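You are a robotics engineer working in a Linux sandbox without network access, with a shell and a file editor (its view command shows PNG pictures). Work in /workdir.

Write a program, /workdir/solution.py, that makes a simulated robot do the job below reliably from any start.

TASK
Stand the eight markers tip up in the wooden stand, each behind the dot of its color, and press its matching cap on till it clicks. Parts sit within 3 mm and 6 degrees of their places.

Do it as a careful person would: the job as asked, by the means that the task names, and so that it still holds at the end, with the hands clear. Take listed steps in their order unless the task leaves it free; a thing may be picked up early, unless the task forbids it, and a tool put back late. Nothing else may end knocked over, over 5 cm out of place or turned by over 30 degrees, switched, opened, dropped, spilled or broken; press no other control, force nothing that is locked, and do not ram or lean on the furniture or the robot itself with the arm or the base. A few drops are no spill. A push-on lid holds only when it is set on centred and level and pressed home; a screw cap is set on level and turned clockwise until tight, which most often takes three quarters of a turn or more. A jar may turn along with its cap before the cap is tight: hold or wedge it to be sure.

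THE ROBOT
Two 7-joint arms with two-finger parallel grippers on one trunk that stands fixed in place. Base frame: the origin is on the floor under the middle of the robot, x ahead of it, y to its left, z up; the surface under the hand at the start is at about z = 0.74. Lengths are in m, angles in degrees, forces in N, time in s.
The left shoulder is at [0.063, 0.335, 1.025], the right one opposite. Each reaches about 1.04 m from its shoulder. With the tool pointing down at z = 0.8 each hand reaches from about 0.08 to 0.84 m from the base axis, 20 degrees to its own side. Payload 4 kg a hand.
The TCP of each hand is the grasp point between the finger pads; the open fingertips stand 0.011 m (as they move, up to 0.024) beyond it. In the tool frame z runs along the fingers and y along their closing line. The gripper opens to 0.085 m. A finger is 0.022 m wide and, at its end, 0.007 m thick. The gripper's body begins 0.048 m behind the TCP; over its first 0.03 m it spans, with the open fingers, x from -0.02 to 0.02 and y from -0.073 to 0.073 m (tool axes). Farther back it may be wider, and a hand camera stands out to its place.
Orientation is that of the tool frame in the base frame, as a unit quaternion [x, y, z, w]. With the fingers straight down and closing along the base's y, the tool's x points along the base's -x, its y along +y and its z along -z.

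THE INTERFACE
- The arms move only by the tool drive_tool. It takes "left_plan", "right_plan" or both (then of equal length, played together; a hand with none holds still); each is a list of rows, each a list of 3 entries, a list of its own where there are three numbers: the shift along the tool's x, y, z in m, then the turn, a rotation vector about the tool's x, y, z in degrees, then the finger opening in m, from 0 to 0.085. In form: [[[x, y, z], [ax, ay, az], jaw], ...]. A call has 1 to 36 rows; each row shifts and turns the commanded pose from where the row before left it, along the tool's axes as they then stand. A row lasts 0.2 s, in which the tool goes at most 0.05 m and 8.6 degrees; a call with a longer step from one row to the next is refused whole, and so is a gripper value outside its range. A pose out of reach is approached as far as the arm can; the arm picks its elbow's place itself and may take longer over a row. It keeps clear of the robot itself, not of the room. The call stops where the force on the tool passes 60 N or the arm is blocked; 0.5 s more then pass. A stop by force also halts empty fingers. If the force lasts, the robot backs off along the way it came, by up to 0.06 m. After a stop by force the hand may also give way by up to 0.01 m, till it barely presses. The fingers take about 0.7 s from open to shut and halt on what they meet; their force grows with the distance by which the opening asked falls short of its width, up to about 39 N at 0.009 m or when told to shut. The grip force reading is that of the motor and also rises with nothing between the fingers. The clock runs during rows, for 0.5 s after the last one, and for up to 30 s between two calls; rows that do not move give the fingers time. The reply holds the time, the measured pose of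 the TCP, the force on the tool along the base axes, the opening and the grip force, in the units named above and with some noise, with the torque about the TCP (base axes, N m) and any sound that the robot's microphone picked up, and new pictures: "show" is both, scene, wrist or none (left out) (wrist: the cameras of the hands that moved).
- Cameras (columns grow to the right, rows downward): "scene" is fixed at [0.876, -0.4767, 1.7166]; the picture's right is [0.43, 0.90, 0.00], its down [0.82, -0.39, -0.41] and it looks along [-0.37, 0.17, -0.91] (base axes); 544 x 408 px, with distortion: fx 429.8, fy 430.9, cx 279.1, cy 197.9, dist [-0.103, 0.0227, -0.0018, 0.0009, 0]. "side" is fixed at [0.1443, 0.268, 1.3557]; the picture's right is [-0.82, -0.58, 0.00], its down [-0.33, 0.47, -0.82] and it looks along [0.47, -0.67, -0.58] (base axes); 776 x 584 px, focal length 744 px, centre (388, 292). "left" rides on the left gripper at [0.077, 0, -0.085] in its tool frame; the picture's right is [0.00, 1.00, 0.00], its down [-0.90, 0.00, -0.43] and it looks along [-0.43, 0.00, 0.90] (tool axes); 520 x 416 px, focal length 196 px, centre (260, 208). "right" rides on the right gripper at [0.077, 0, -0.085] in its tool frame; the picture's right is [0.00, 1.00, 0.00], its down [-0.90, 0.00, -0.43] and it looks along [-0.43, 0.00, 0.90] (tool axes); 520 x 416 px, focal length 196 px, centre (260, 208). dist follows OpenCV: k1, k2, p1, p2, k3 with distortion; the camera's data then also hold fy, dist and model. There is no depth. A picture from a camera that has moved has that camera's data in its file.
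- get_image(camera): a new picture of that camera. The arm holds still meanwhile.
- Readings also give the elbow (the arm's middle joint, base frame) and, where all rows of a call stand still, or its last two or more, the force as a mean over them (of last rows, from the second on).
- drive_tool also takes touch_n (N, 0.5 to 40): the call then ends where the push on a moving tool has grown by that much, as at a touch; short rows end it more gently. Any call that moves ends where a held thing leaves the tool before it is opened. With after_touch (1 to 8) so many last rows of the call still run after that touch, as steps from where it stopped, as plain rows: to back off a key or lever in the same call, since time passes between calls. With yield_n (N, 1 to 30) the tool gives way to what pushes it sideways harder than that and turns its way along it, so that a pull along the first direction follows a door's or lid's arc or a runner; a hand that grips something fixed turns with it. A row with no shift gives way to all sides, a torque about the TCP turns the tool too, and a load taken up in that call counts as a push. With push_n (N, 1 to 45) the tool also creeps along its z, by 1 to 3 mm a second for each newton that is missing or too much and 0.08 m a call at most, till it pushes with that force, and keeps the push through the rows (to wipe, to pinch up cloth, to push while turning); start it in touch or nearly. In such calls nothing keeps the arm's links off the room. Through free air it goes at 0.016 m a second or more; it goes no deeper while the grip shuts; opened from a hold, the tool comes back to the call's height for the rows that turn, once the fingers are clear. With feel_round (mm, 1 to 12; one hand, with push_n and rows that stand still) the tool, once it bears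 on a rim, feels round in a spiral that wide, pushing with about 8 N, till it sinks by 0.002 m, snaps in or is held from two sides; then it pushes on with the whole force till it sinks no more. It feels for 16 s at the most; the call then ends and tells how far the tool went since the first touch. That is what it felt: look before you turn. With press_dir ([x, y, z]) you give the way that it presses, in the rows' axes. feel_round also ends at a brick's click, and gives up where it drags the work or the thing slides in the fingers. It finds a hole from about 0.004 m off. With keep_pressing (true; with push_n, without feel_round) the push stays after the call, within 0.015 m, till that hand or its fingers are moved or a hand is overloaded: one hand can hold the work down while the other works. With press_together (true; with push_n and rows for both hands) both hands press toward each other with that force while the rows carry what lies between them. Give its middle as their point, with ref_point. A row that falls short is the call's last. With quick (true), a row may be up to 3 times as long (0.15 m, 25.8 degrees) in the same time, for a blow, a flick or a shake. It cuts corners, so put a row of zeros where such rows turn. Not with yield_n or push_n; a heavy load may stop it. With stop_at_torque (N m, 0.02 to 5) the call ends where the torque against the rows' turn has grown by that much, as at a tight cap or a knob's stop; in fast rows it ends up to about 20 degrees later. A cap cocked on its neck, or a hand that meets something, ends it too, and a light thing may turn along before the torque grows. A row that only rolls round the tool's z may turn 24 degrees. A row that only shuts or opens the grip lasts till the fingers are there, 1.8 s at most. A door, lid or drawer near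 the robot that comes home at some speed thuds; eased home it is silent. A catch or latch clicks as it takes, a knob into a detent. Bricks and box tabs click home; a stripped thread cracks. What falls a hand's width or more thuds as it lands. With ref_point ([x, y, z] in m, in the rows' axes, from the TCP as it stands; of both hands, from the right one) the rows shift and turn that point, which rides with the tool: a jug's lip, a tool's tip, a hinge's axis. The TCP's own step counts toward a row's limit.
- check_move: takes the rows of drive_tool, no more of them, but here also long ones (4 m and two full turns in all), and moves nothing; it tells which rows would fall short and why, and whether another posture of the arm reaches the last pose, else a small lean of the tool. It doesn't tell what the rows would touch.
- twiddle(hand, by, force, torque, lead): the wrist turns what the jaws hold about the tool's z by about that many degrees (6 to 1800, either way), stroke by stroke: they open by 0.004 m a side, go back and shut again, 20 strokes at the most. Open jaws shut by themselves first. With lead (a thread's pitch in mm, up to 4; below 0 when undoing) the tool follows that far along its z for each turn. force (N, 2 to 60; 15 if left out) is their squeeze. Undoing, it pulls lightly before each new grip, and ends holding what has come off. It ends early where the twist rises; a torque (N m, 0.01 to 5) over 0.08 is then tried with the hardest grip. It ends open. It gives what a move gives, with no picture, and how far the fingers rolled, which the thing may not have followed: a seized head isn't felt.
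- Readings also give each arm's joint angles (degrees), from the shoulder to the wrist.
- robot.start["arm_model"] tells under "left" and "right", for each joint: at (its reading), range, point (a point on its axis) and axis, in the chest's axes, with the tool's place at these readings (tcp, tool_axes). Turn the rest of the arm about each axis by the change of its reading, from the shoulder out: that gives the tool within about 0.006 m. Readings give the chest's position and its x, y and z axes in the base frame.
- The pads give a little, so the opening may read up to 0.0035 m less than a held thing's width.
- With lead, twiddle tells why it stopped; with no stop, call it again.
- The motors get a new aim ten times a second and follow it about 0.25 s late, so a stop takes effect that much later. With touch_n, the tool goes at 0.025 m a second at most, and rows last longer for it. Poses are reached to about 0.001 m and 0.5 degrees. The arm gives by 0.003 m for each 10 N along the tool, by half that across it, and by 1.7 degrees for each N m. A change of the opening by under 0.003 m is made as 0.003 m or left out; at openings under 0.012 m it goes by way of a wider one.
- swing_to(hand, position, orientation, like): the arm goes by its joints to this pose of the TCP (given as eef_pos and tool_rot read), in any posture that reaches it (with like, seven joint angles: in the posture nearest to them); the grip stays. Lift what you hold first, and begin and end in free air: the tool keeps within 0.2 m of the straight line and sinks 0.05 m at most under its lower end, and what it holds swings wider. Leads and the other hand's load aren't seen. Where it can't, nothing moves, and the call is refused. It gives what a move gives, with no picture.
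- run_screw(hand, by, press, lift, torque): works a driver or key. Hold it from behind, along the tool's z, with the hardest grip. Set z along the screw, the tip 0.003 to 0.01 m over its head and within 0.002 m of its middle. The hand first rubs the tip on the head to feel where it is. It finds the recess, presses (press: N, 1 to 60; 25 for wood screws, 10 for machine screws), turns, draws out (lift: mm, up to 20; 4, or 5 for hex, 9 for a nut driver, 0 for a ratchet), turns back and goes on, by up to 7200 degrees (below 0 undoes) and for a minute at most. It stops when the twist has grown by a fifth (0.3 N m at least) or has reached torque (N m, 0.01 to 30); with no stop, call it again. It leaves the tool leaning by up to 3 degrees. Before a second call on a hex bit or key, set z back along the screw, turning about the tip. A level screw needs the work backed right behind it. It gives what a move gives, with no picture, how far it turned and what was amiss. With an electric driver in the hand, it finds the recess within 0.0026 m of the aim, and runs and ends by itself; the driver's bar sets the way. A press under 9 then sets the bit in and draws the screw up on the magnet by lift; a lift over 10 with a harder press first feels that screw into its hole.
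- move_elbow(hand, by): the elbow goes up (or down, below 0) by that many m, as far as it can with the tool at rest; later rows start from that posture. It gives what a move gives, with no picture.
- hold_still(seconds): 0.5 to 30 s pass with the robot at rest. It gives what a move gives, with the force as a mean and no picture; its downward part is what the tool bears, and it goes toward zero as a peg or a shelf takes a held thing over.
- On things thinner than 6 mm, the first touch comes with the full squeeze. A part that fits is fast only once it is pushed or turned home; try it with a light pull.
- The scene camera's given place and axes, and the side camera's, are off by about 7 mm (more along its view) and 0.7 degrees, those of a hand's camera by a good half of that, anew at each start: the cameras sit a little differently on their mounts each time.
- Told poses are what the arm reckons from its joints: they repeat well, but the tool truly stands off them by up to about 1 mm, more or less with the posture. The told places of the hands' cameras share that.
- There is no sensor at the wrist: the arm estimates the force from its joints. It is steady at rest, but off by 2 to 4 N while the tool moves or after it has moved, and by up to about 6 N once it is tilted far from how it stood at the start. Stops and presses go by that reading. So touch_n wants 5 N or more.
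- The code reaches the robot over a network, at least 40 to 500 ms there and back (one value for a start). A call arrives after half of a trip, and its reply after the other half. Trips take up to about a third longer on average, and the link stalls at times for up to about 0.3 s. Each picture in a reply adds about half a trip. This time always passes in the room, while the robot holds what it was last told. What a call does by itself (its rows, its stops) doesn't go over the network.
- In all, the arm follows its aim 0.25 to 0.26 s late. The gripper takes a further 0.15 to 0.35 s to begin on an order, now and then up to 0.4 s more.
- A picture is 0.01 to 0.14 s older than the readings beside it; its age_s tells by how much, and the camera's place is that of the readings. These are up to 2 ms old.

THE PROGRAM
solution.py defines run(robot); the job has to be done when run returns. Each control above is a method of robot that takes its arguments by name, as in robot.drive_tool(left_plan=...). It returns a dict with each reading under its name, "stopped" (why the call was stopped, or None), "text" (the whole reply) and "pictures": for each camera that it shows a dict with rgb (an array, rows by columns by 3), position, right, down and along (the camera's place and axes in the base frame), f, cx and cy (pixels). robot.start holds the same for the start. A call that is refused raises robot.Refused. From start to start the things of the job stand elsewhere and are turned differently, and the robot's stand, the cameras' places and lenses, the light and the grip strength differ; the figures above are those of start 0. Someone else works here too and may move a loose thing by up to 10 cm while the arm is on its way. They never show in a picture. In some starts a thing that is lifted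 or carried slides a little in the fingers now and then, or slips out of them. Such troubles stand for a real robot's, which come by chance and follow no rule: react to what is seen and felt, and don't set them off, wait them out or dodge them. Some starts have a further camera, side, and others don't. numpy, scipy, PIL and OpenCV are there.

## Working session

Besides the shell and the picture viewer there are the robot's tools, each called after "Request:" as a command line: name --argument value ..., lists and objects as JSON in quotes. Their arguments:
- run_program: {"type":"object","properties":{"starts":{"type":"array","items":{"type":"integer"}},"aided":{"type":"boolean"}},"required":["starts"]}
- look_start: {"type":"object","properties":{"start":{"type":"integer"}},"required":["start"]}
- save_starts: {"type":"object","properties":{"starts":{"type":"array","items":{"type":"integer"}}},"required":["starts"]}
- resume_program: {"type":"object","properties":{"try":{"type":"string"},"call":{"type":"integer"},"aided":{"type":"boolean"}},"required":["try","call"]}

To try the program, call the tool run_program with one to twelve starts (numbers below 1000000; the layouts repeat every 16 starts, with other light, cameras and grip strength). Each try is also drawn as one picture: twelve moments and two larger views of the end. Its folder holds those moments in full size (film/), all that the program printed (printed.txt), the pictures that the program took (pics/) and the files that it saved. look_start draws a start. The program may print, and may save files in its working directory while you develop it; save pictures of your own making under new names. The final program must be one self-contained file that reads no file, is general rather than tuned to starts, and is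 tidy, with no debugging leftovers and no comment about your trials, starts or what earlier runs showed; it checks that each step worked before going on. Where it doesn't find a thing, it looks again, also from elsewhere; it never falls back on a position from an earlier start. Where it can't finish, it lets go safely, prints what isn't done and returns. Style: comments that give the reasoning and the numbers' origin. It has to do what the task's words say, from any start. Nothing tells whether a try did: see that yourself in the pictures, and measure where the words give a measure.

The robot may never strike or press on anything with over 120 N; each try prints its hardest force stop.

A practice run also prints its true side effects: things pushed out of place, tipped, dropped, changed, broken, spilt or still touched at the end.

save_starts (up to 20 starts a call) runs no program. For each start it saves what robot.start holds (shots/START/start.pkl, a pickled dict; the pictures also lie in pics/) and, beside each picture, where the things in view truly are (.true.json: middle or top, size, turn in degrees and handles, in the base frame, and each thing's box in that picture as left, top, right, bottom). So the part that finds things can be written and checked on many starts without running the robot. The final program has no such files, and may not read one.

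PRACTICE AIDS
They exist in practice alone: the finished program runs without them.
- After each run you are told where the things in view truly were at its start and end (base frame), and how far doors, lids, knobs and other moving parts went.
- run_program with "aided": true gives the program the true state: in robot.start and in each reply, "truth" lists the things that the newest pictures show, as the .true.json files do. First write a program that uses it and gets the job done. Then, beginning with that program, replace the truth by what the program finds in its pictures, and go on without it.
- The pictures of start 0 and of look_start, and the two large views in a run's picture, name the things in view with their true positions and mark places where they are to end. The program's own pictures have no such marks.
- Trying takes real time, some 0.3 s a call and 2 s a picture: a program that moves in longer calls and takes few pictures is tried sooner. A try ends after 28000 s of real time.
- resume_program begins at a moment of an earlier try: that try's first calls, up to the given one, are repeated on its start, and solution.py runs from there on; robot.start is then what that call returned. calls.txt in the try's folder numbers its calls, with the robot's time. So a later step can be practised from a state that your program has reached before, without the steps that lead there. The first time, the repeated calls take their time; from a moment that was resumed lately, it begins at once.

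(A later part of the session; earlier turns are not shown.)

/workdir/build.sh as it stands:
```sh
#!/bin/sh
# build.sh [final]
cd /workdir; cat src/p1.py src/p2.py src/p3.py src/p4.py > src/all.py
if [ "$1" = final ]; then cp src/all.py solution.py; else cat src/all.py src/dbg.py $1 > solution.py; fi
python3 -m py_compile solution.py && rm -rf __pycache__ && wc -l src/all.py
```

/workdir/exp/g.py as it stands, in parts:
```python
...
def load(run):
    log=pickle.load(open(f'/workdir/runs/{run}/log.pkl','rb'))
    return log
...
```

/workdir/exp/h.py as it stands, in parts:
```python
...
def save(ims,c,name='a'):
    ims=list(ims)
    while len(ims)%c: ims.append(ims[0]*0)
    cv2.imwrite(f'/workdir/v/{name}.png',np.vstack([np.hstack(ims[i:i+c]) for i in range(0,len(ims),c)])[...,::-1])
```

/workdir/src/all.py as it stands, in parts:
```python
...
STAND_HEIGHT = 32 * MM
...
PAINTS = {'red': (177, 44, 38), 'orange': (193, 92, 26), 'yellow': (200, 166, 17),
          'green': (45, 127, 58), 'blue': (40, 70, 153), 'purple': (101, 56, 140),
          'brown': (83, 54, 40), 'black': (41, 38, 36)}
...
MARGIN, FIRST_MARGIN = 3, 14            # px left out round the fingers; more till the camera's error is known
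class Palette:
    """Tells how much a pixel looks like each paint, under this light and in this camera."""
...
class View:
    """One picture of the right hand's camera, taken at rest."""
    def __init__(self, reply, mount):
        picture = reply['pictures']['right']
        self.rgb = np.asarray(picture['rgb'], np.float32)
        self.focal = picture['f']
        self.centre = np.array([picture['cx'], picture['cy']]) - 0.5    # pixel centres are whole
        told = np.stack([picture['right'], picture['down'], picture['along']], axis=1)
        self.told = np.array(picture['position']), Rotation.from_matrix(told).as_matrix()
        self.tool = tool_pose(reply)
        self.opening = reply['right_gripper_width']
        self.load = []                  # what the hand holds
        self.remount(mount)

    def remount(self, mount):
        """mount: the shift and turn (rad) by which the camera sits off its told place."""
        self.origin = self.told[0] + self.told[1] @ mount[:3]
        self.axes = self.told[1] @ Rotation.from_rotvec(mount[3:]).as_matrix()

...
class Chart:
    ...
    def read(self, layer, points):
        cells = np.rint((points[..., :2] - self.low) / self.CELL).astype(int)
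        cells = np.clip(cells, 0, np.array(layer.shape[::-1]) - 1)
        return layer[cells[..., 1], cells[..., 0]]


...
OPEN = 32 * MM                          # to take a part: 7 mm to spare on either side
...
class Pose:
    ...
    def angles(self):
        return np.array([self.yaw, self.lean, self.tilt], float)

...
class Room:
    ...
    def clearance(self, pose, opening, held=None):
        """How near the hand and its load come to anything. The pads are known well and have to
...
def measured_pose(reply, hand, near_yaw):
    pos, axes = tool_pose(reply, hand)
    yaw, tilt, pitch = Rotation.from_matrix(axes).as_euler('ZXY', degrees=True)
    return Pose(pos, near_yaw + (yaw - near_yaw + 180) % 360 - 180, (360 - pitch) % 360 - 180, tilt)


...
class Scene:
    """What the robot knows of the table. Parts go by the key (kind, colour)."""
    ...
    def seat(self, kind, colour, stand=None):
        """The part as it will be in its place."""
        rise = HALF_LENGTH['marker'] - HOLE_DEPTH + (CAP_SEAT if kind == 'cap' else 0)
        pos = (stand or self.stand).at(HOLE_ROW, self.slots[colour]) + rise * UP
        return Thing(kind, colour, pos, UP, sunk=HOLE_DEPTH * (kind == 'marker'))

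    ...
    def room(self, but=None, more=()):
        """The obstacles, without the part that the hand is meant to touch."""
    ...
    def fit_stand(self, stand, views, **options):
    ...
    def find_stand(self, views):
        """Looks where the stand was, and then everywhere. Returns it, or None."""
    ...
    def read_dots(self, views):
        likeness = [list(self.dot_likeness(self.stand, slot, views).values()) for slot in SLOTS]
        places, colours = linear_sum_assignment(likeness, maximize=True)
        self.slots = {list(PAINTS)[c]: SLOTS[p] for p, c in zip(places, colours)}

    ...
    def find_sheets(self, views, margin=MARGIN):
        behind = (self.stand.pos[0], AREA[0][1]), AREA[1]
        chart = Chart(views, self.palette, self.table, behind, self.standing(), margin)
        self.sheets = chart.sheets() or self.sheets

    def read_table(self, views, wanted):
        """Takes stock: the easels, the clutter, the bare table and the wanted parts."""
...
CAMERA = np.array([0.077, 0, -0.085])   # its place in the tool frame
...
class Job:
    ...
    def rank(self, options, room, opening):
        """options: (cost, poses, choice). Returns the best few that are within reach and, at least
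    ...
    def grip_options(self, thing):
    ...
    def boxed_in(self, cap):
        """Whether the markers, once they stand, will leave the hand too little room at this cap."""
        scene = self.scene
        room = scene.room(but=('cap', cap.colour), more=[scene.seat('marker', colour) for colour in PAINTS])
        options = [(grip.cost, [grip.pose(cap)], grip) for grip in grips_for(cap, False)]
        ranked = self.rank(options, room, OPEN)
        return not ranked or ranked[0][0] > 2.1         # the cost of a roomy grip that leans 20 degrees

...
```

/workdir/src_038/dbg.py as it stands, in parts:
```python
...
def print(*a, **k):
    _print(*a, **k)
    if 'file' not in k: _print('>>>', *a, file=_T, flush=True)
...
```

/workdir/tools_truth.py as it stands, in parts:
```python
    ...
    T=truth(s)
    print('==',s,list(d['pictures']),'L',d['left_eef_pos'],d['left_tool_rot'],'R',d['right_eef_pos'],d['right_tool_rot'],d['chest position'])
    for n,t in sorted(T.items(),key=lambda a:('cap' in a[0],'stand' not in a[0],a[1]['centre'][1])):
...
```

View /workdir/runs/039_start402/film.png

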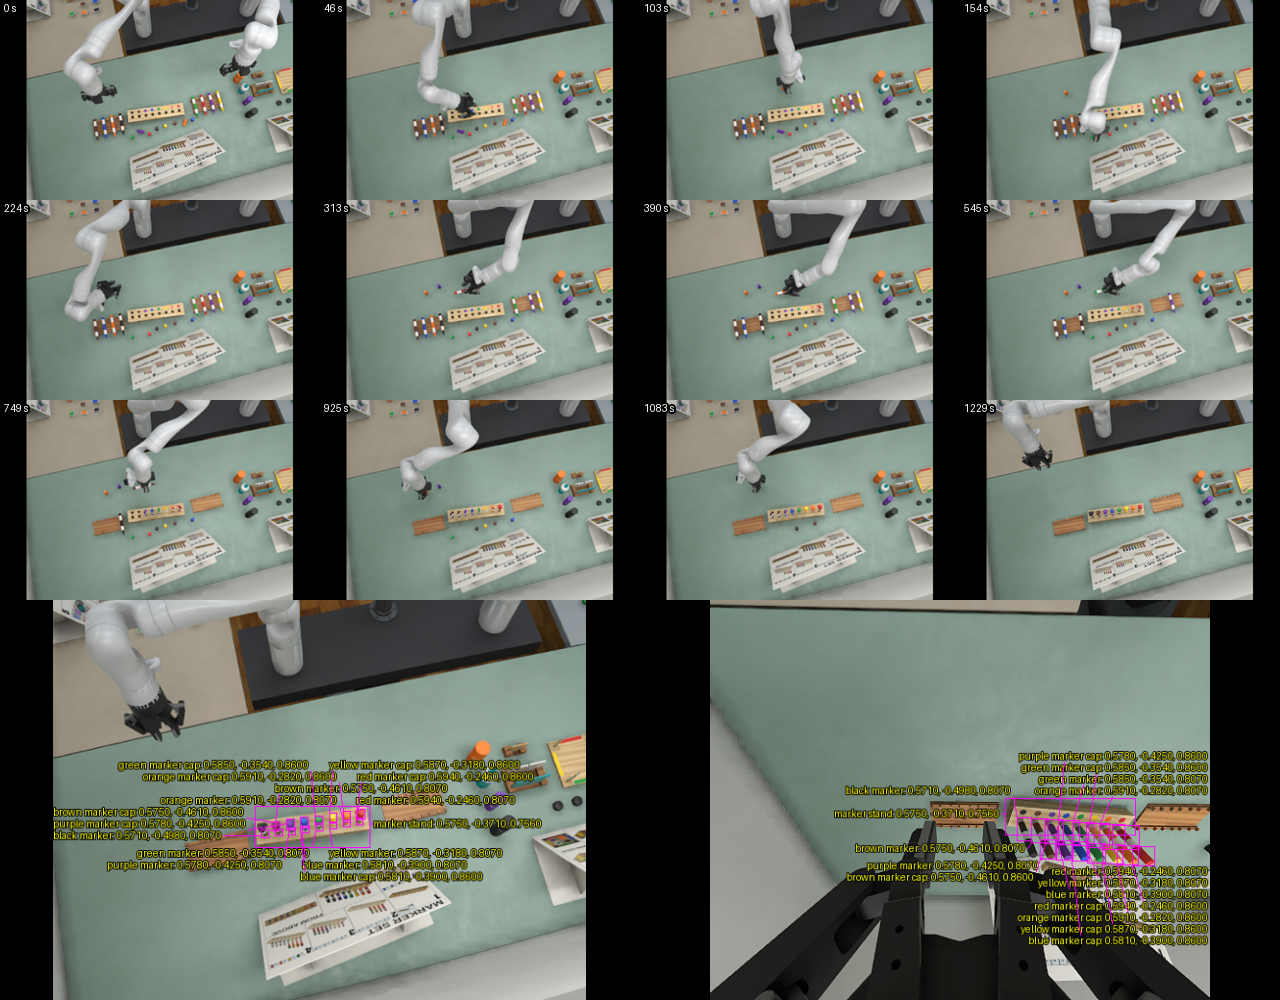

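```bash
cd /workdir && ls runs/039_start402/pics | tail -6 && python - <<'E'
from PIL import Image, ImageDraw
import glob
ims=[]
for s in range(400,412):
    fs=sorted(glob.glob(f'runs/039_start{s}/pics/*right.png'))
    # of the two front views, the one nearer to the black end
    f=fs[-1] if s==408 else fs[-2]
    im=Image.open(f).convert('RGB').crop((110,90,410,290)).resize((600,400),Image.LANCZOS)
    ImageDraw.Draw(im).text((6,6),str(s),fill=(255,255,0))
    ims.append(im)
W=Image.new('RGB',(1800,1600))
for i,im in enumerate(ims): W.paste(im,((i%3)*600,(i//3)*400))
W.save('exp/final_ends_039.png')
E
```

```text
688_right.json
688_right.png
690_right.json
690_right.png
692_right.json
692_right.png
```

View /workdir/exp/final_ends_039.png

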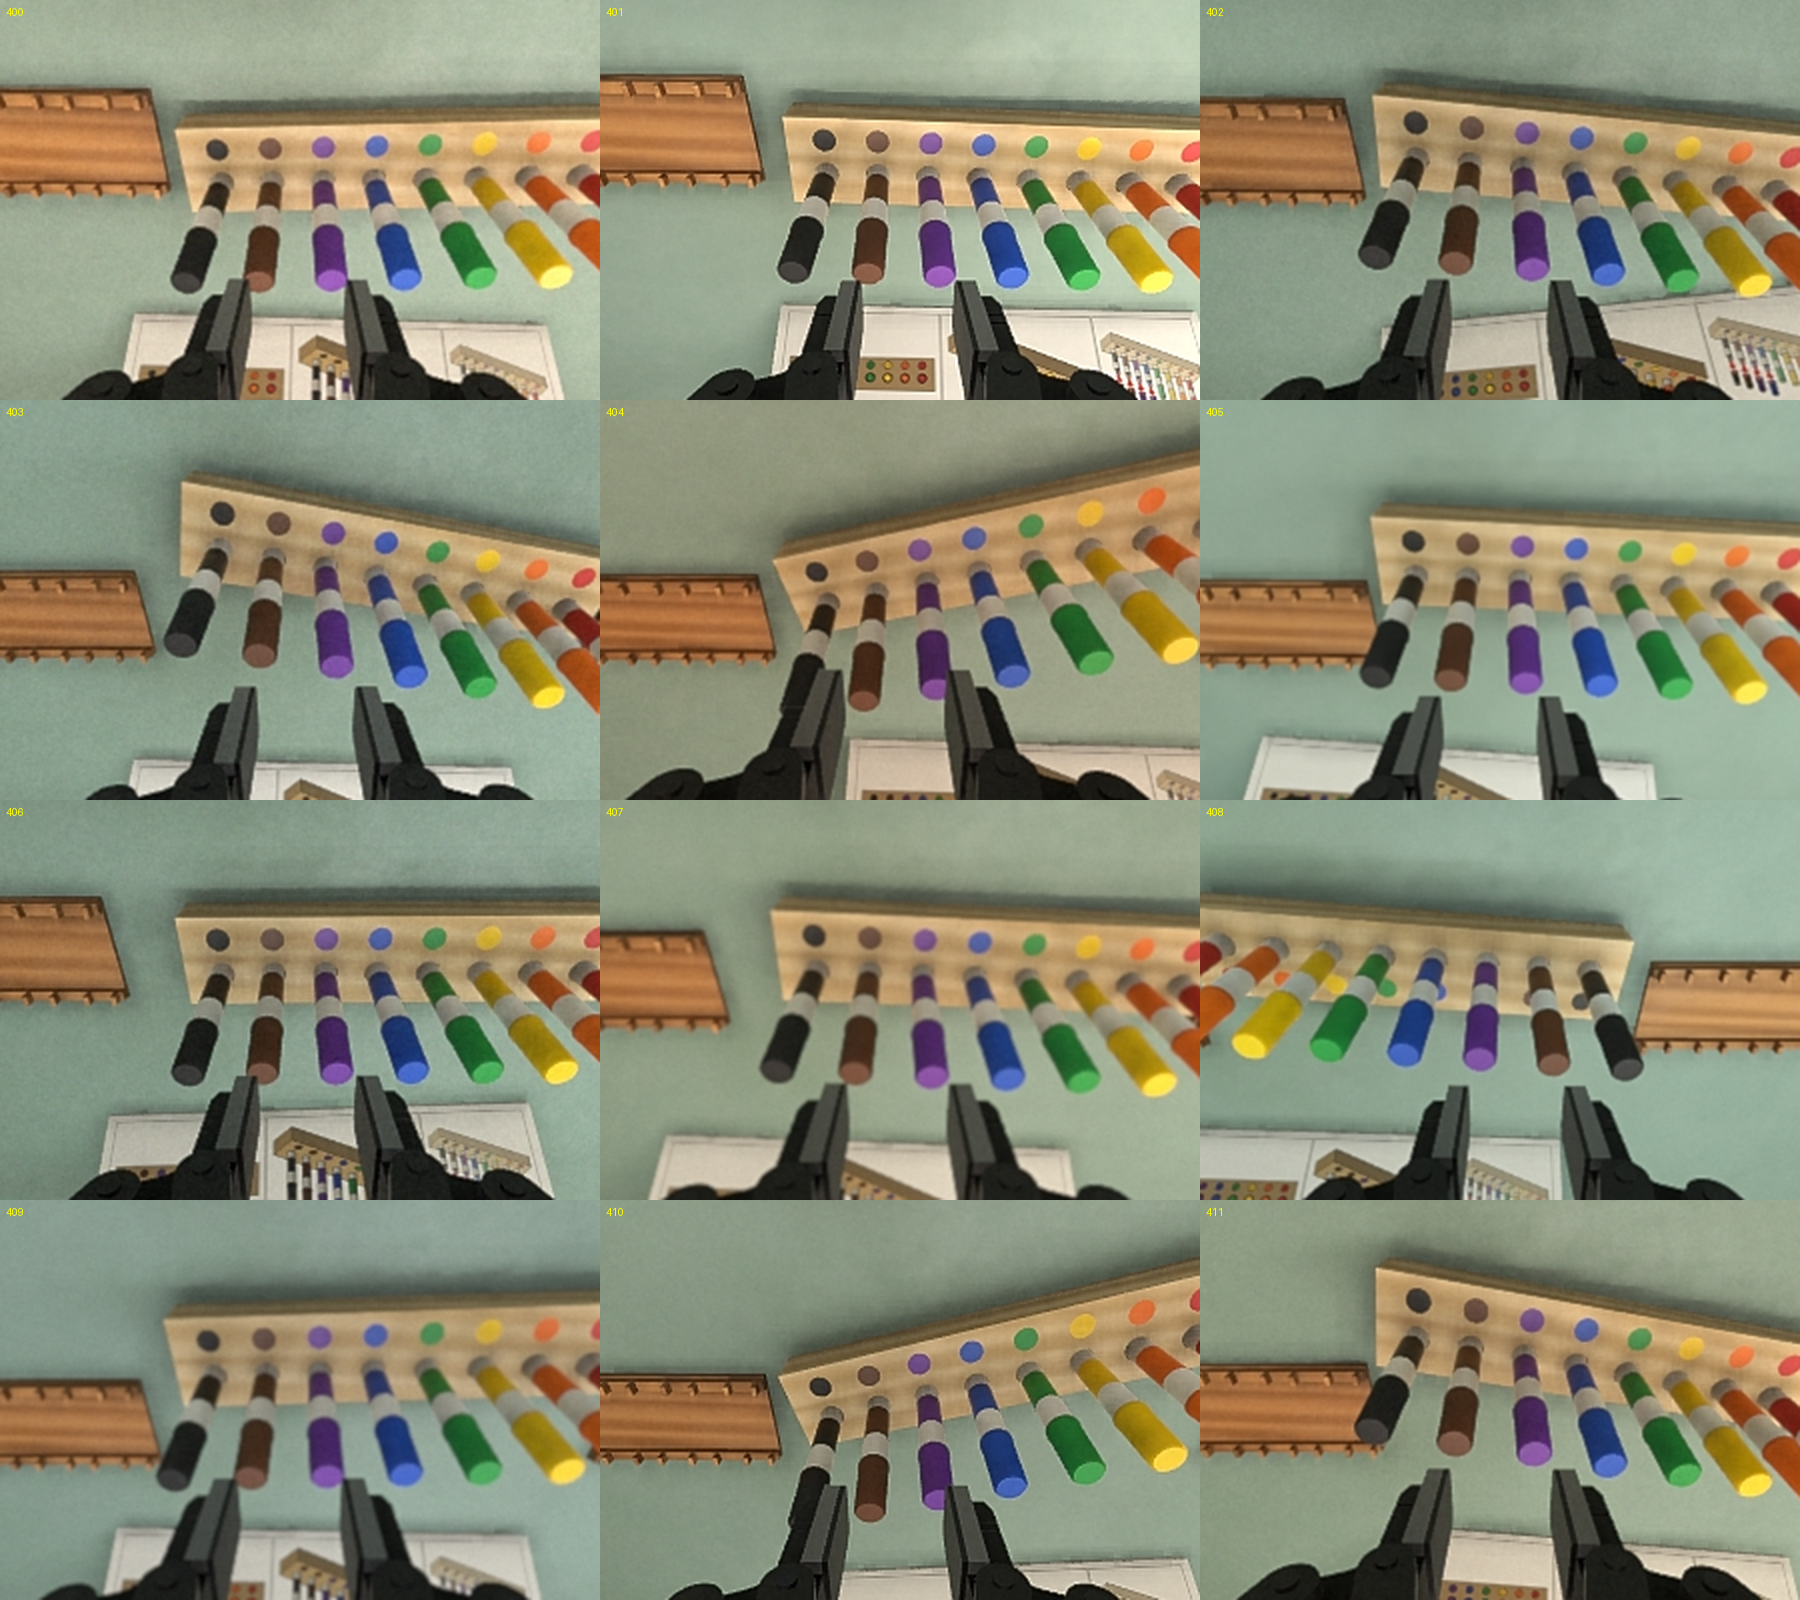

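```bash
cd /workdir && awk '{print $1,$2,$4}' runs/039_start402/calls.txt | sed -n '60,175p' | tr '\n' ';' ; echo; cat exp/pics.py; cat exp/mkresume.py; ls runs/039_start402/pics/*.png | head -90 | xargs -n1 basename | tr '\n' ' '
```

```text
60 148.0 check_move;61 151.2 drive_tool;62 152.2 drive_tool;63 153.7 drive_tool;64 156.5 drive_tool;65 157.9 drive_tool;66 159.4 drive_tool;67 160.3 check_move;68 163.5 drive_tool;69 164.4 drive_tool;70 165.6 drive_tool;71 166.6 drive_tool;72 167.5 drive_tool;73 171.5 drive_tool;74 173.3 drive_tool;75 175.3 drive_tool;76 177.6 drive_tool;77 178.6 drive_tool;78 182.3 drive_tool;79 183.2 drive_tool;80 183.8 check_move;81 191.9 drive_tool;82 193.9 drive_tool;83 194.8 drive_tool;84 196.5 drive_tool;85 199.3 drive_tool;86 200.7 drive_tool;87 202.2 drive_tool;88 203.1 check_move;89 211.2 drive_tool;90 212.6 drive_tool;91 213.5 drive_tool;92 214.6 drive_tool;93 215.6 drive_tool;94 216.6 drive_tool;95 220.4 drive_tool;96 221.7 drive_tool;97 223.7 drive_tool;98 227.1 drive_tool;99 230.2 drive_tool;100 233.2 drive_tool;101 235.7 drive_tool;102 236.7 drive_tool;103 237.7 drive_tool;104 239.9 drive_tool;105 243.1 drive_tool;106 246.2 drive_tool;107 249.6 drive_tool;108 250.6 drive_tool;109 253.4 drive_tool;110 254.3 drive_tool;111 257.1 drive_tool;112 258.0 drive_tool;113 260.7 drive_tool;114 261.7 drive_tool;115 264.4 drive_tool;116 265.4 drive_tool;117 270.3 drive_tool;118 271.5 drive_tool;119 272.2 check_move;120 278.0 drive_tool;121 279.0 drive_tool;122 280.5 drive_tool;123 281.5 drive_tool;124 284.2 drive_tool;125 285.8 drive_tool;126 287.4 drive_tool;127 288.2 check_move;128 293.3 drive_tool;129 294.2 drive_tool;130 295.4 drive_tool;131 301.3 drive_tool;132 302.8 drive_tool;133 304.8 drive_tool;134 305.2 check_move;135 313.3 drive_tool;136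 314.5 drive_tool;137 315.5 drive_tool;138 317.0 drive_tool;139 318.0 drive_tool;140 319.0 drive_tool;141 321.7 drive_tool;142 323.3 drive_tool;143 324.9 drive_tool;144 325.3 check_move;145 330.3 drive_tool;146 331.3 drive_tool;147 333.4 drive_tool;148 334.3 drive_tool;149 335.5 drive_tool;150 336.5 drive_tool;151 337.4 drive_tool;152 340.6 drive_tool;153 342.0 drive_tool;154 344.0 drive_tool;155 345.1 drive_tool;156 345.7 check_move;157 351.4 drive_tool;158 352.4 drive_tool;159 354.9 drive_tool;160 355.9 drive_tool;161 357.4 drive_tool;162 360.2 drive_tool;163 361.8 drive_tool;164 363.4 drive_tool;165 364.2 check_move;166 370.0 drive_tool;167 371.0 drive_tool;168 376.7 drive_tool;169 378.1 drive_tool;170 380.0 drive_tool;171 380.4 check_move;172 383.3 drive_tool;173 384.4 drive_tool;174 385.9 drive_tool;175 388.7 drive_tool;
# python3 exp/pics.py RUN LO HI OUT [cols] [scale] [full]  -> montage of a run's wrist pictures
import glob,cv2,numpy as np,os,sys
run,lo,hi,out=sys.argv[1],int(sys.argv[2]),int(sys.argv[3]),sys.argv[4]
cols=int(sys.argv[5]) if len(sys.argv)>5 else 8; sc=float(sys.argv[6]) if len(sys.argv)>6 else 1
n=lambda f:int(os.path.basename(f).split('_')[0])
ims=[]
for f in sorted(glob.glob(f'/workdir/runs/{run}/pics/*_right.png'),key=n):
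    if lo<=n(f)<=hi:
        im=cv2.imread(f); im=im[:330] if len(sys.argv)>7 else im[110:330,160:360]
        im=cv2.resize(im,None,fx=sc,fy=sc,interpolation=cv2.INTER_AREA if sc<1 else cv2.INTER_CUBIC); cv2.putText(im,str(n(f)),(2,14),0,.5,(0,0,255),1); ims.append(im)
while len(ims)%cols: ims.append(ims[0]*0)
cv2.imwrite(out,np.vstack([np.hstack(ims[i:i+cols]) for i in range(0,len(ims),cols)])); print(len(ims))
# python3 exp/mkresume.py RUN CALL  -> builds solution.py that goes on with the job from that call
exec(open('/workdir/exp/g.py').read())
import os,base64
run,call=sys.argv[1],int(sys.argv[2]); log,R,mount,sc=setup(run); yaw=90; strangers=None
for l in open(f'/workdir/runs/{run}/trace.txt'):
    m=re.match(r'\w+ #(\d+)',l)
    if m and int(m.group(1))>=call: break
    m=re.match(r'\s+find_stand -> (<.*?>)',l)
    if m: sc.stand=T(m.group(1))
    m=re.match(r'\s+is_seated \[(\w+),(\w+)\] \[(.*?)\] -> True',l)
    if m: sc.placed.add(m.group(1,2))
    m=re.match(r'\s+go P\(\[.*?\] \[\s*(\S+)',l)
    if m: yaw=float(m.group(1))
pics=base64.b64encode(pickle.dumps([e['pictures']['right']['rgb'].tobytes() for e in R[1:6]])).decode()
open('/tmp/resume_tail.py','w').write(f'''
import base64
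def _prepare(self):
    sc = self.scene; self.arm.jaw = OPEN; self.arm.yaw = {yaw}; self.mount = np.array({mount.tolist()})
    sc.palette = Palette([cv2.imdecode(np.frombuffer(b, np.uint8), 1).astype(np.float32) for b in pickle.loads(base64.b64decode("{pics}"))])
    sc.table = {sc.table}; sc.slots = dict(zip({list(sc.slots)}, SLOTS)); sc.placed = {sc.placed or 'set()'}
    sc.stand = Thing('stand', 'wood', np.array({sc.stand.pos.tolist()}), np.array({sc.stand.axis.tolist()}))
    for k in sc.placed: self.snapped.add(k)
    self.survey_until(lambda: True)
Job.prepare = _prepare
_st0 = Job.see_through
Job.see_through = lambda self, step, key: None if step == self.ready_cap and self.scene.placed else _st0(self, step, key)
''')
os.system('./build.sh /tmp/resume_tail.py'); print(sc.placed)
000_left.png 000_right.png 000_scene.png 000_side.png 004_right.png 006_right.png 009_right.png 011_right.png 014_right.png 017_right.png 020_right.png 022_right.png 025_right.png 028_right.png 030_right.png 035_right.png 045_right.png 055_right.png 057_right.png 061_right.png 071_right.png 079_right.png 088_right.png 097_right.png 099_right.png 105_right.png 114_right.png 134_right.png 136_right.png 138_right.png 140_right.png 143_right.png 148_right.png 157_right.png 167_right.png 177_right.png 179_right.png 186_right.png 190_right.png 192_right.png 200_right.png 206_right.png 214_right.png 216_right.png 224_right.png 227_right.png 229_right.png 237_right.png 245_right.png 253_right.png 255_right.png 263_right.png 266_right.png 268_right.png 278_right.png 285_right.png 293_right.png 295_right.png 301_right.png 304_right.png 307_right.png 316_right.png 326_right.png 335_right.png 337_right.png 345_right.png 348_right.png 350_right.png 359_right.png 368_right.png 378_right.png 380_right.png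 385_right.png 388_right.png 390_right.png 400_right.png 409_right.png 417_right.png 419_right.png 427_right.png 430_right.png 432_right.png 441_right.png 451_right.png 460_right.png 462_right.png 467_right.png 470_right.png 473_right.png 480_right.png 
```

```bash
cd /workdir && cat src/dbg.py; cat exp/noroom.py; cat exp/g.py | head -60
```

```text
# ======================= development tail (never in the final file)
import pickle, time, traceback
np.set_printoptions(precision=4, suppress=True, linewidth=220)
_T = open('trace.txt', 'w'); _LOG = []; _J = [None]; _N = [0, 0]
_MAX = 1400
class _Stop(Exception): pass
def _t(*a): print(*a, file=_T, flush=True)
def _f(x):
    if isinstance(x, Thing): return f'<{x.colour} {x.kind} {np.round(x.pos*1e3,1)} {np.round(x.axis,3)} q{x.quality:.2f}>'
    if isinstance(x, Pose): return f'P({np.round(x.pos*1e3,1)} {np.round(x.angles,1)})'
    if isinstance(x, Grip): return f'G({x.yaw:.0f},{x.lean},{x.along*1e3:.0f})'
    if isinstance(x, (list, tuple)): return '[' + ','.join(_f(y) for y in x[:4]) + ']'
    if isinstance(x, (View, Room, Chart)): return type(x).__name__ + str(getattr(x, 'n', ''))
    if isinstance(x, float): return f'{x:.4f}'
    return str(x)[:70]
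class _Proxy:
    def __init__(s, r): s.r = r; s.start = r.start; s.Refused = r.Refused; s.truth = {t['name']: t for t in r.start.get('truth', [])}
    def __getattr__(s, name):
        def call(**kw):
            if _N[0] > _MAX: raise _Stop()
            r = getattr(s.r, name)(**kw); _N[0] += 1
            for t in r.get('truth', []) or []: s.truth[t['name']] = t
            e = {k: v for k, v in r.items() if k != 'pictures'}
            e['pictures'] = {c: {**p, 'rgb': cv2.imencode('.png', p['rgb'])[1]} for c, p in (r.get('pictures') or {}).items()}
            _LOG.append((name, kw, e))
            heard = [l for l in r['text'].split('\n') if 'heard' in l]
            if name == 'check_move':
                if 'fall short' in r['text']: _t('      CHECK', r['text'][:200])
            elif r.get('stopped') or heard or kw.get('touch_n') or abs(np.array(r['right_contact_force'])).max() > 6:
                _t(f'      #{_N[0]} t{r["time_s"]}', r['right_eef_pos'], 'F', r['right_contact_force'], 'w', r['right_gripper_width'], (r.get('stopped') or '')[:90], *heard)
            return r
        return call
def _wrap(cls, name, after=None, args=True):
    fn = getattr(cls, name)
    def w(self, *a, **k):
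        if after is None: _t(f'{name} #{_N[0]}', *[_f(x) for x in a]); return fn(self, *a, **k)
        r = fn(self, *a, **k); _t(f'   {name}', *([_f(x) for x in a] if args else []), '->', _f(r), after(self, r, *a)); return r
    setattr(cls, name, w)
def _err(thing):
    if not thing: return ''
    t = _J[0].robot.truth.get({'marker': f'{thing.colour} marker', 'cap': f'{thing.colour} marker cap', 'stand': 'marker stand'}[thing.kind])
    return '' if not t else f'err {np.round((thing.pos - t["centre"] - (thing.kind == "stand") * .016 * UP) * 1e3, 1)} tilt {t["tilt"]}'
_vi = View.__init__
def _vinit(self, *a): _vi(self, *a); _N[1] += 1; self.n = _N[1]
View.__init__ = _vinit
for _n in 'take put_down set_in_place inspect press_with_fingertips find_mouth recover survey_until let_go unflip search'.split(): _wrap(Job, _n)
_wrap(Job, 'go', lambda j, r, *g: f'J{np.round(j.arm.reply["right_joint angles"]).astype(int).tolist()} t{j.arm.reply["time_s"]}')
_wrap(Job, 'choose', lambda j, r, *a: '', False)
_wrap(Job, 'boxed_in', lambda *a: '')
_cg = Job.check_grip
def _check_grip(self, view):
    b = self.held; _cg(self, view); _t('   grip', _f(view), _f(b), '->', _f(self.held) if self.held is not b else 'KEPT', _err(self.load()[0]))
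Job.check_grip = _check_grip
_wrap(Scene, 'find', lambda s, r, *a: _err(r) + ' ' + _f(a[1]) + _f(a[0]), False)
_wrap(Scene, 'find_stand', lambda s, r, *a: _err(r) + ' ' + _f(a[0]), False)
_wrap(Scene, 'is_seated', lambda *a: _f(_LAST[0]))
_wrap(Scene, 'end_brightness', lambda *a: '', False)
_wrap(Scene, 'read_table', lambda s, *a: f'{s.sheets} table {s.table} mount {_J[0].mount} {list(s.slots)}', False)
_wrap(Arm, 'lower_to', lambda *a: '')
_fit = fit; _LAST = [None]
def fit(*a, **k): _LAST[0] = _fit(*a, **k); return _LAST[0]
_ji = Job.__init__
def _jinit(self, r): _ji(self, r); _J[0] = self
Job.__init__ = _jinit
_print = print
def print(*a, **k):
    _print(*a, **k)
    if 'file' not in k: _print('>>>', *a, file=_T, flush=True)
_run = run
def run(robot):
    t0 = time.time()
    try: _run(_Proxy(robot))
    except _Stop: print('CALL LIMIT')
    except Exception: print(traceback.format_exc()[-1500:])
    finally:
        pickle.dump(_LOG, open('log.pkl', 'wb')); print('calls', _N, 'real', round(time.time() - t0), 'cpu', round(time.process_time()))
# rebuilds the scene at the first 'no room' of each part and tries the current planner
exec(open('/workdir/exp/g.py').read())
import glob
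for run in [r[5:] for g in sys.argv[1:] for r in sorted(glob.glob('runs/'+g))]:
    txt=open(f'/workdir/runs/{run}/trace.txt').read()
    if 'no room' not in txt: continue
    log,R,mount,sc=setup(run); done=set(); sv=None; step=''
    for l in txt.split('\n'):
        if re.match('take|put_down|set_in',l): step=l[:4]
        m=re.match(r'\s+find_stand -> (<.*?>)',l)
        if m: sc.stand=T(m.group(1))
        m=re.match(r'\s+is_seated \[(\w+),(\w+)\] \[(.*?)\] -> (\w+)',l)
        if m and m.group(4)=='True': sc.placed.add(m.group(1,2)); sc.loose.pop(m.group(1,2),None)
        m=re.match(r'\s+find -> (<.*?>).*\[(View.*?)\]\[(\w+),(\w+)\]',l)
        if m:
            sc.loose[m.group(3,4)]=T(m.group(1)); ns=list(map(int,re.findall(r'\d+',m.group(2))))
            if len(ns)==4: sv=ns[0]
        m=re.match(r'>>> (\w+) (\w+): no room',l)
        if m and m.group(2,1) not in done and step=='take':
            key=m.group(2,1); done.add(key); keep=dict(sc.loose)
            sc.read_table([view(R[n],mount) for n in range(sv,sv+5)],[]); sc.loose=keep
            j=Job.__new__(Job); j.scene=sc; j.setbacks=0; j.dice=np.random.default_rng(0); j.oriented=set(); j.held=None; j.tried=[]
            j.arm=type('A',(),{'yaw':90})(); th=sc.loose[key]; room=sc.room(but=key); o=[]; t0=time.time()
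            for op in OPEN,AJAR:
                r=j.rank(j.grip_options(th),room,op); o.append(r and (round(r[0][0],1),round(r[0][2].yaw),r[0][2].lean,r[0][2].tilt,round(r[0][2].along*1e3),round(room.clearance(r[0][1][0],op)*1e3,1)))
            print(run[4:],*key,(th.pos*1e3).round(),th.axis.round(1),'stand',(sc.stand.pos[:2]*1e3).round(),*[tuple(map(float,x)) for x in o],round(time.time()-t0,1))
# harness for logs of the debug build: views numbered as in trace.txt
import pickle,sys,time,cv2,numpy as np,re
np.set_printoptions(linewidth=200,suppress=True,precision=3)
exec(open('/workdir/src/all.py').read())
def load(run):
    log=pickle.load(open(f'/workdir/runs/{run}/log.pkl','rb'))
    return log
def replies(log):
    out=[None]
    for name,kw,e in log:
        if kw.get('show')=='wrist' and 'right' in e['pictures']: out.append(e)
    return out
def view(e,mount):
    p=dict(e['pictures']['right']); p['rgb']=cv2.imdecode(p['rgb'],cv2.IMREAD_COLOR)
    return View({**e,'pictures':{'right':p}},mount)
def setup(run):
    log=load(run); R=replies(log); txt=open(f'/workdir/runs/{run}/trace.txt').read()
    m=re.search(r"table (0\.\d+) mount \[([^\]]*)\] (\[.*\])",txt)
    mount=np.array(m.group(2).split(),float)
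    sc=Scene(Palette([view(e,mount).rgb for e in R[1:6]])); sc.table=float(m.group(1))
    sc.slots=dict(zip(eval(m.group(3)),SLOTS))
    return log,R,mount,sc
def T(s):
    m=re.match(r'<(\w+) (\w+) \[([^\]]*)\] \[([^\]]*)\]',s)
    return Thing(m.group(2),m.group(1),np.array(m.group(3).split(),float)/1e3,unit(np.array(m.group(4).split(),float)))
def draw(view,things,pal,scale=1,covers=()):
    im=np.clip(view.rgb*pal.gain,0,255); mask=view.clear(covers)
    im=im*(0.6+0.4*mask[...,None])
    im=cv2.resize(im.astype(np.uint8),None,fx=scale,fy=scale,interpolation=cv2.INTER_CUBIC)
    for t in things:
        P,n,off,su=find_edges(t,view,mask,pal,2)
        for p,o,s in zip(view.project(P),off,su):
            cv2.circle(im,np.rint((p+.5)*scale-.5).astype(int).tolist(),1 if scale>1 else 0,(0,255,255) if abs(o)<1 and s>.5 else (255,0,255),-1)
    return im
def save(ims,c,name='a'):
    ims=list(ims)
    while len(ims)%c: ims.append(ims[0]*0)
    cv2.imwrite(f'/workdir/v/{name}.png',np.vstack([np.hstack(ims[i:i+c]) for i in range(0,len(ims),c)])[...,::-1])
```

```bash
cd /workdir && cat runs/039_start402/pics/004_right.json; echo; cat > exp/offl.py <<'E'
# rebuilds views from a final-build run's pictures (no log) 
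import json,glob,os
exec(open('/workdir/exp/g.py').read())
def reply_of(f,width=0.032):
    d=json.load(open(f[:-4]+'.json')); rgb=cv2.imread(f)[...,::-1].copy()
    C=np.stack([d['right'],d['down'],d['along']],1)
    a=np.radians(25.5); L=np.stack([[0,1,0],[-np.cos(a),0,-np.sin(a)],[-np.sin(a),0,np.cos(a)]],1)
    A=Rotation.from_matrix(C@L.T); pos=np.array(d['position'])-A.as_matrix()@CAMERA
    return {'pictures':{'right':{**d,'rgb':rgb}},'right_eef_pos':pos,'right_tool_rot':A.as_quat(),'right_gripper_width':width}
def pics(run):
    n=lambda f:int(os.path.basename(f).split('_')[0])
    return {n(f):f for f in sorted(glob.glob(f'/workdir/runs/{run}/pics/*_right.png'),key=n) if n(f)}
def prepared(run):
    P=pics(run); ns=list(P)
    views=[View(reply_of(P[n]),np.zeros(6)) for n in ns[:5]]
    sc=Scene(Palette([v.rgb for v in views])); sc.stand=sc.find_stand(views); sc.find_sheets(views,FIRST_MARGIN)
    close=[View(reply_of(P[n]),np.zeros(6)) for n in ns[5:11]]
    mount,stand=np.zeros(6),sc.stand
    for reach in (16,4): stand=sc.fit_stand(stand,close,reach=reach,mount=mount)
    sc.stand,sc.table=stand,stand.pos[2]-STAND_HEIGHT; sc.read_dots(close)
    for v in views: v.remount(mount)
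    keys=[(k,c) for k in ('marker','cap') for c in PAINTS]
    sc.read_table(views,keys)
    return P,sc,mount,views
E
python - <<'E'
exec(open('/workdir/exp/offl.py').read())
P,sc,mount,views=prepared('039_start402')
print(sc.stand, sc.table, sc.sheets)
for k,t in sc.loose.items(): print(k,(t.pos*1e3).round(),t.axis.round(2),round(t.quality,2))
ch=sc.chart; im=np.clip(ch.rgb*sc.palette.gain,0,255).astype(np.uint8)
for (c,d,h),col in zip(sc.racks+sc.strangers,[(0,0,255),(255,0,0)]):
    im[d==0]=(0.5*im[d==0]+0.5*np.array(col)).astype(np.uint8)
cv2.imwrite('/workdir/v/a.png',cv2.resize(im,None,fx=2,fy=2)[...,::-1])
E
```

```text
{"position": [0.5478, -0.776, 1.0843], "right": [-1.0, 0.0024, 0.0017], "down": [0.0029, 0.9021, 0.4317], "along": [-0.0005, 0.4317, -0.9021], "f": 196.5, "cx": 260.0, "cy": 208.0, "age_s": 0.087}
Thing(kind='stand', colour='wood', pos=array([ 0.575, -0.372,  0.771]), axis=array([ 0.996, -0.088,  0.   ]), quality=0.9627396997259845, sunk=0.0) 0.739376652164815 [(array([ 0.717, -0.142,  0.739]), array([ 0.783, -0.558,  0.739]))]
('marker', 'red') [ 593. -107.  760.] [ 1.  0. -0.] 0.87
('marker', 'orange') [ 594. -610.  760.] [1.   0.   0.01] 0.87
('marker', 'yellow') [593. -13. 761.] [1. 0. 0.] 0.83
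('marker', 'green') [ 593. -154.  760.] [ 1. -0.  0.] 0.83
('marker', 'blue') [ 594. -658.  759.] [ 1. -0.  0.] 0.88
('marker', 'purple') [593. -60. 760.] [ 1. -0.  0.] 0.85
('marker', 'brown') [ 594. -705.  759.] [1.   0.   0.01] 0.86
('marker', 'black') [ 594. -563.  760.] [1.   0.   0.01] 0.88
('cap', 'red') [ 678. -429.  758.] [0. 0. 1.] 0.95
('cap', 'orange') [ 660. -230.  748.] [ 0.84 -0.54  0.  ] 0.8
('cap', 'yellow') [ 656. -337.  758.] [0. 0. 1.] 0.88
('cap', 'green') [ 673. -523.  758.] [0. 0. 1.] 0.91
('cap', 'blue') [ 655. -186.  758.] [0. 0. 1.] 0.86
('cap', 'purple') [ 654. -473.  748.] [0.44 0.9  0.  ] 0.97
('cap', 'brown') [ 652. -282.  758.] [0. 0. 1.] 0.65
('cap', 'black') [ 659. -385.  758.] [0. 0. 1.] 0.72
```

View /workdir/v/a.png

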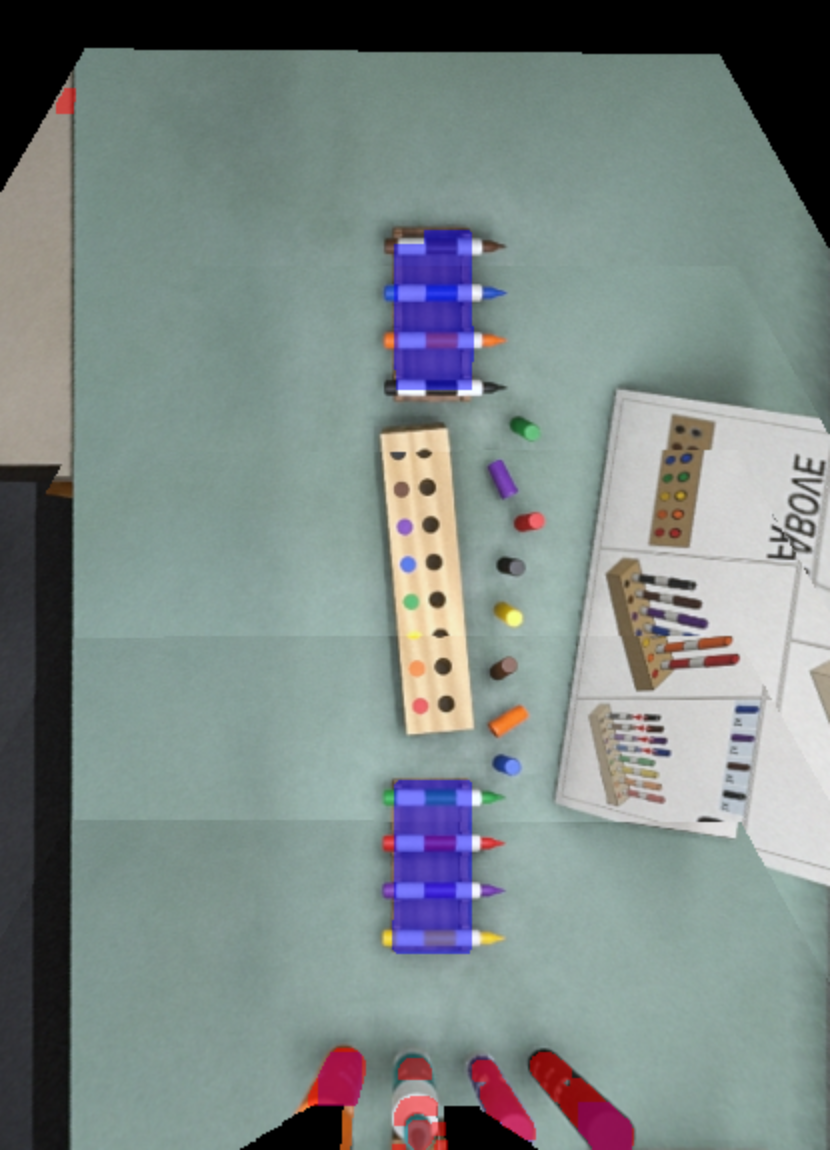

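```bash
cd /workdir && python - <<'E'
exec(open('/workdir/exp/offl.py').read())
P,sc,mount,views=prepared('039_start402')
j=Job.__new__(Job); j.scene=sc; j.setbacks=0; j.dice=np.random.default_rng(0); j.oriented=set(); j.held=None; j.tried=[]
j.arm=type('A',(),{'yaw':90})()
def rep(key):
    th=sc.loose[key]; room=sc.room(but=key)
    print(key,'boxed',j.boxed_in(th))
    for nm,rm in ('now',room),('later',sc.room(but=key,more=[sc.seat('marker',c) for c in PAINTS])):
        r=j.rank(j.grip_options(th),rm,OPEN)
        print('  ',nm,[(round(float(x[0]),1),round(x[2].yaw),x[2].lean,round(float(rm.clearance(x[1][0],OPEN))*1e3,1)) for x in r[:4]])
for c in PAINTS: rep(('cap',c))
for n in list(P)[11:34]:
    r=reply_of(P[n]); p=measured_pose(r,'right',90); print(n,(p.pos*1e3).round(),p.angles.round())
E
python exp/pics.py 039_start402 85 160 v/b.png 4 0.8 full
```

```text
('cap', 'red') boxed False
   now [(0.0, 90, 0, 15.1), (0.1, 75, 0, 18.2), (0.1, 105, 0, 10.3), (0.3, 60, 0, 13.2)]
   later [(0.0, 90, 0, 15.1), (0.1, 75, 0, 18.2), (0.1, 105, 0, 10.3), (0.3, 60, 0, 13.2)]
('cap', 'orange') boxed True
   now [(3.8, 147, 0, 4.0), (6.0, 147, 10, 2.9), (10.8, 147, 10, 4.1), (12.0, 147, 0, 1.9)]
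   later [(3.8, 147, 0, 4.0), (6.0, 147, 10, 2.9), (10.8, 147, 10, 4.1), (12.0, 147, 0, 1.9)]
('cap', 'yellow') boxed False
   now [(0.0, 90, 0, 19.8), (0.1, 75, 0, 19.2), (0.1, 105, 0, 18.5), (0.3, 60, 0, 18.4)]
   later [(0.9, 135, 0, 6.5), (1.1, 195, 0, 7.1), (1.3, 120, 10, 7.3), (1.4, 45, -10, 9.3)]
('cap', 'green') boxed False
   now [(0.0, 90, 0, 19.9), (0.1, 75, 0, 15.2), (0.1, 105, 0, 16.5), (0.3, 60, 0, 13.1)]
   later [(0.0, 90, 0, 19.9), (0.1, 75, 0, 15.2), (0.1, 105, 0, 16.5), (0.3, 60, 0, 13.1)]
('cap', 'blue') boxed False
   now [(0.0, 90, 0, 12.8), (0.1, 75, 0, 7.7), (0.1, 105, 0, 15.6), (0.3, 120, 0, 11.7)]
   later [(0.0, 90, 0, 12.8), (0.1, 75, 0, 7.7), (0.1, 105, 0, 15.6), (0.3, 120, 0, 7.9)]
('cap', 'purple') boxed False
   now [(0.6, 64, 0, 9.8), (1.6, 64, -10, 16.6), (1.8, 244, 0, 9.8), (2.6, 64, -20, 16.3)]
   later [(1.6, 64, -10, 12.9), (2.6, 64, -20, 13.5), (2.8, 244, 10, 12.9), (3.6, 64, -30, 11.5)]
('cap', 'brown') boxed False
   now [(0.0, 90, 0, 11.5), (0.1, 75, 0, 10.9), (0.1, 105, 0, 10.1), (0.3, 60, 0, 10.1)]
   later [(1.5, 135, 10, 7.0), (1.6, 30, -10, 9.7), (1.6, 150, 10, 13.3), (1.8, 15, -10, 7.2)]
('cap', 'black') boxed False
   now [(0.0, 90, 0, 24.2), (0.1, 75, 0, 18.2), (0.1, 105, 0, 26.1), (0.3, 60, 0, 13.2)]
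   later [(0.5, 135, 0, 12.7), (0.6, 150, 0, 12.2), (0.8, 165, 0, 10.0), (0.9, 120, 0, 6.4)]
35 [ 660. -232.  820.] [147.  10.   0.]
45 [ 422. -400.  820.] [270.  10.   0.]
55 [ 418. -425.  847.] [90. 20.  0.]
57 [ 419. -237.  810.] [ 90. -35.   0.]
61 [ 421. -385.  820.] [ 90. -45.   0.]
71 [ 399. -636.  828.] [90. 45.  0.]
79 [ 654. -472.  819.] [63.  0. -0.]
88 [ 418. -399.  819.] [90.  0. -0.]
97 [ 419. -425.  847.] [90. 20. -0.]
99 [ 419. -238.  809.] [ 90. -35.   0.]
105 [ 420. -412.  820.] [-89. -45.   0.]
114 [ 390. -552.  827.] [135.  45.   0.]
134 [ 548. -698.  999.] [90. -0.  0.]
136 [ 548. -515. 1000.] [90.  0. -0.]
138 [ 549. -329.  999.] [90. -0.  0.]
140 [ 548. -144.  999.] [90.  0.  0.]
143 [548.  41. 999.] [90.  0.  0.]
148 [ 590. -109.  832.] [180.  -0.   0.]
157 [ 444. -404.  858.] [-90.   0.   0.]
167 [ 439. -394.  819.] [ 90. -45.   0.]
177 [ 586. -264.  870.] [75. 45.  0.]
179 [ 589. -263.  850.] [75. 45. -0.]
186 [ 589. -263.  868.] [75. 45.  0.]
12
```

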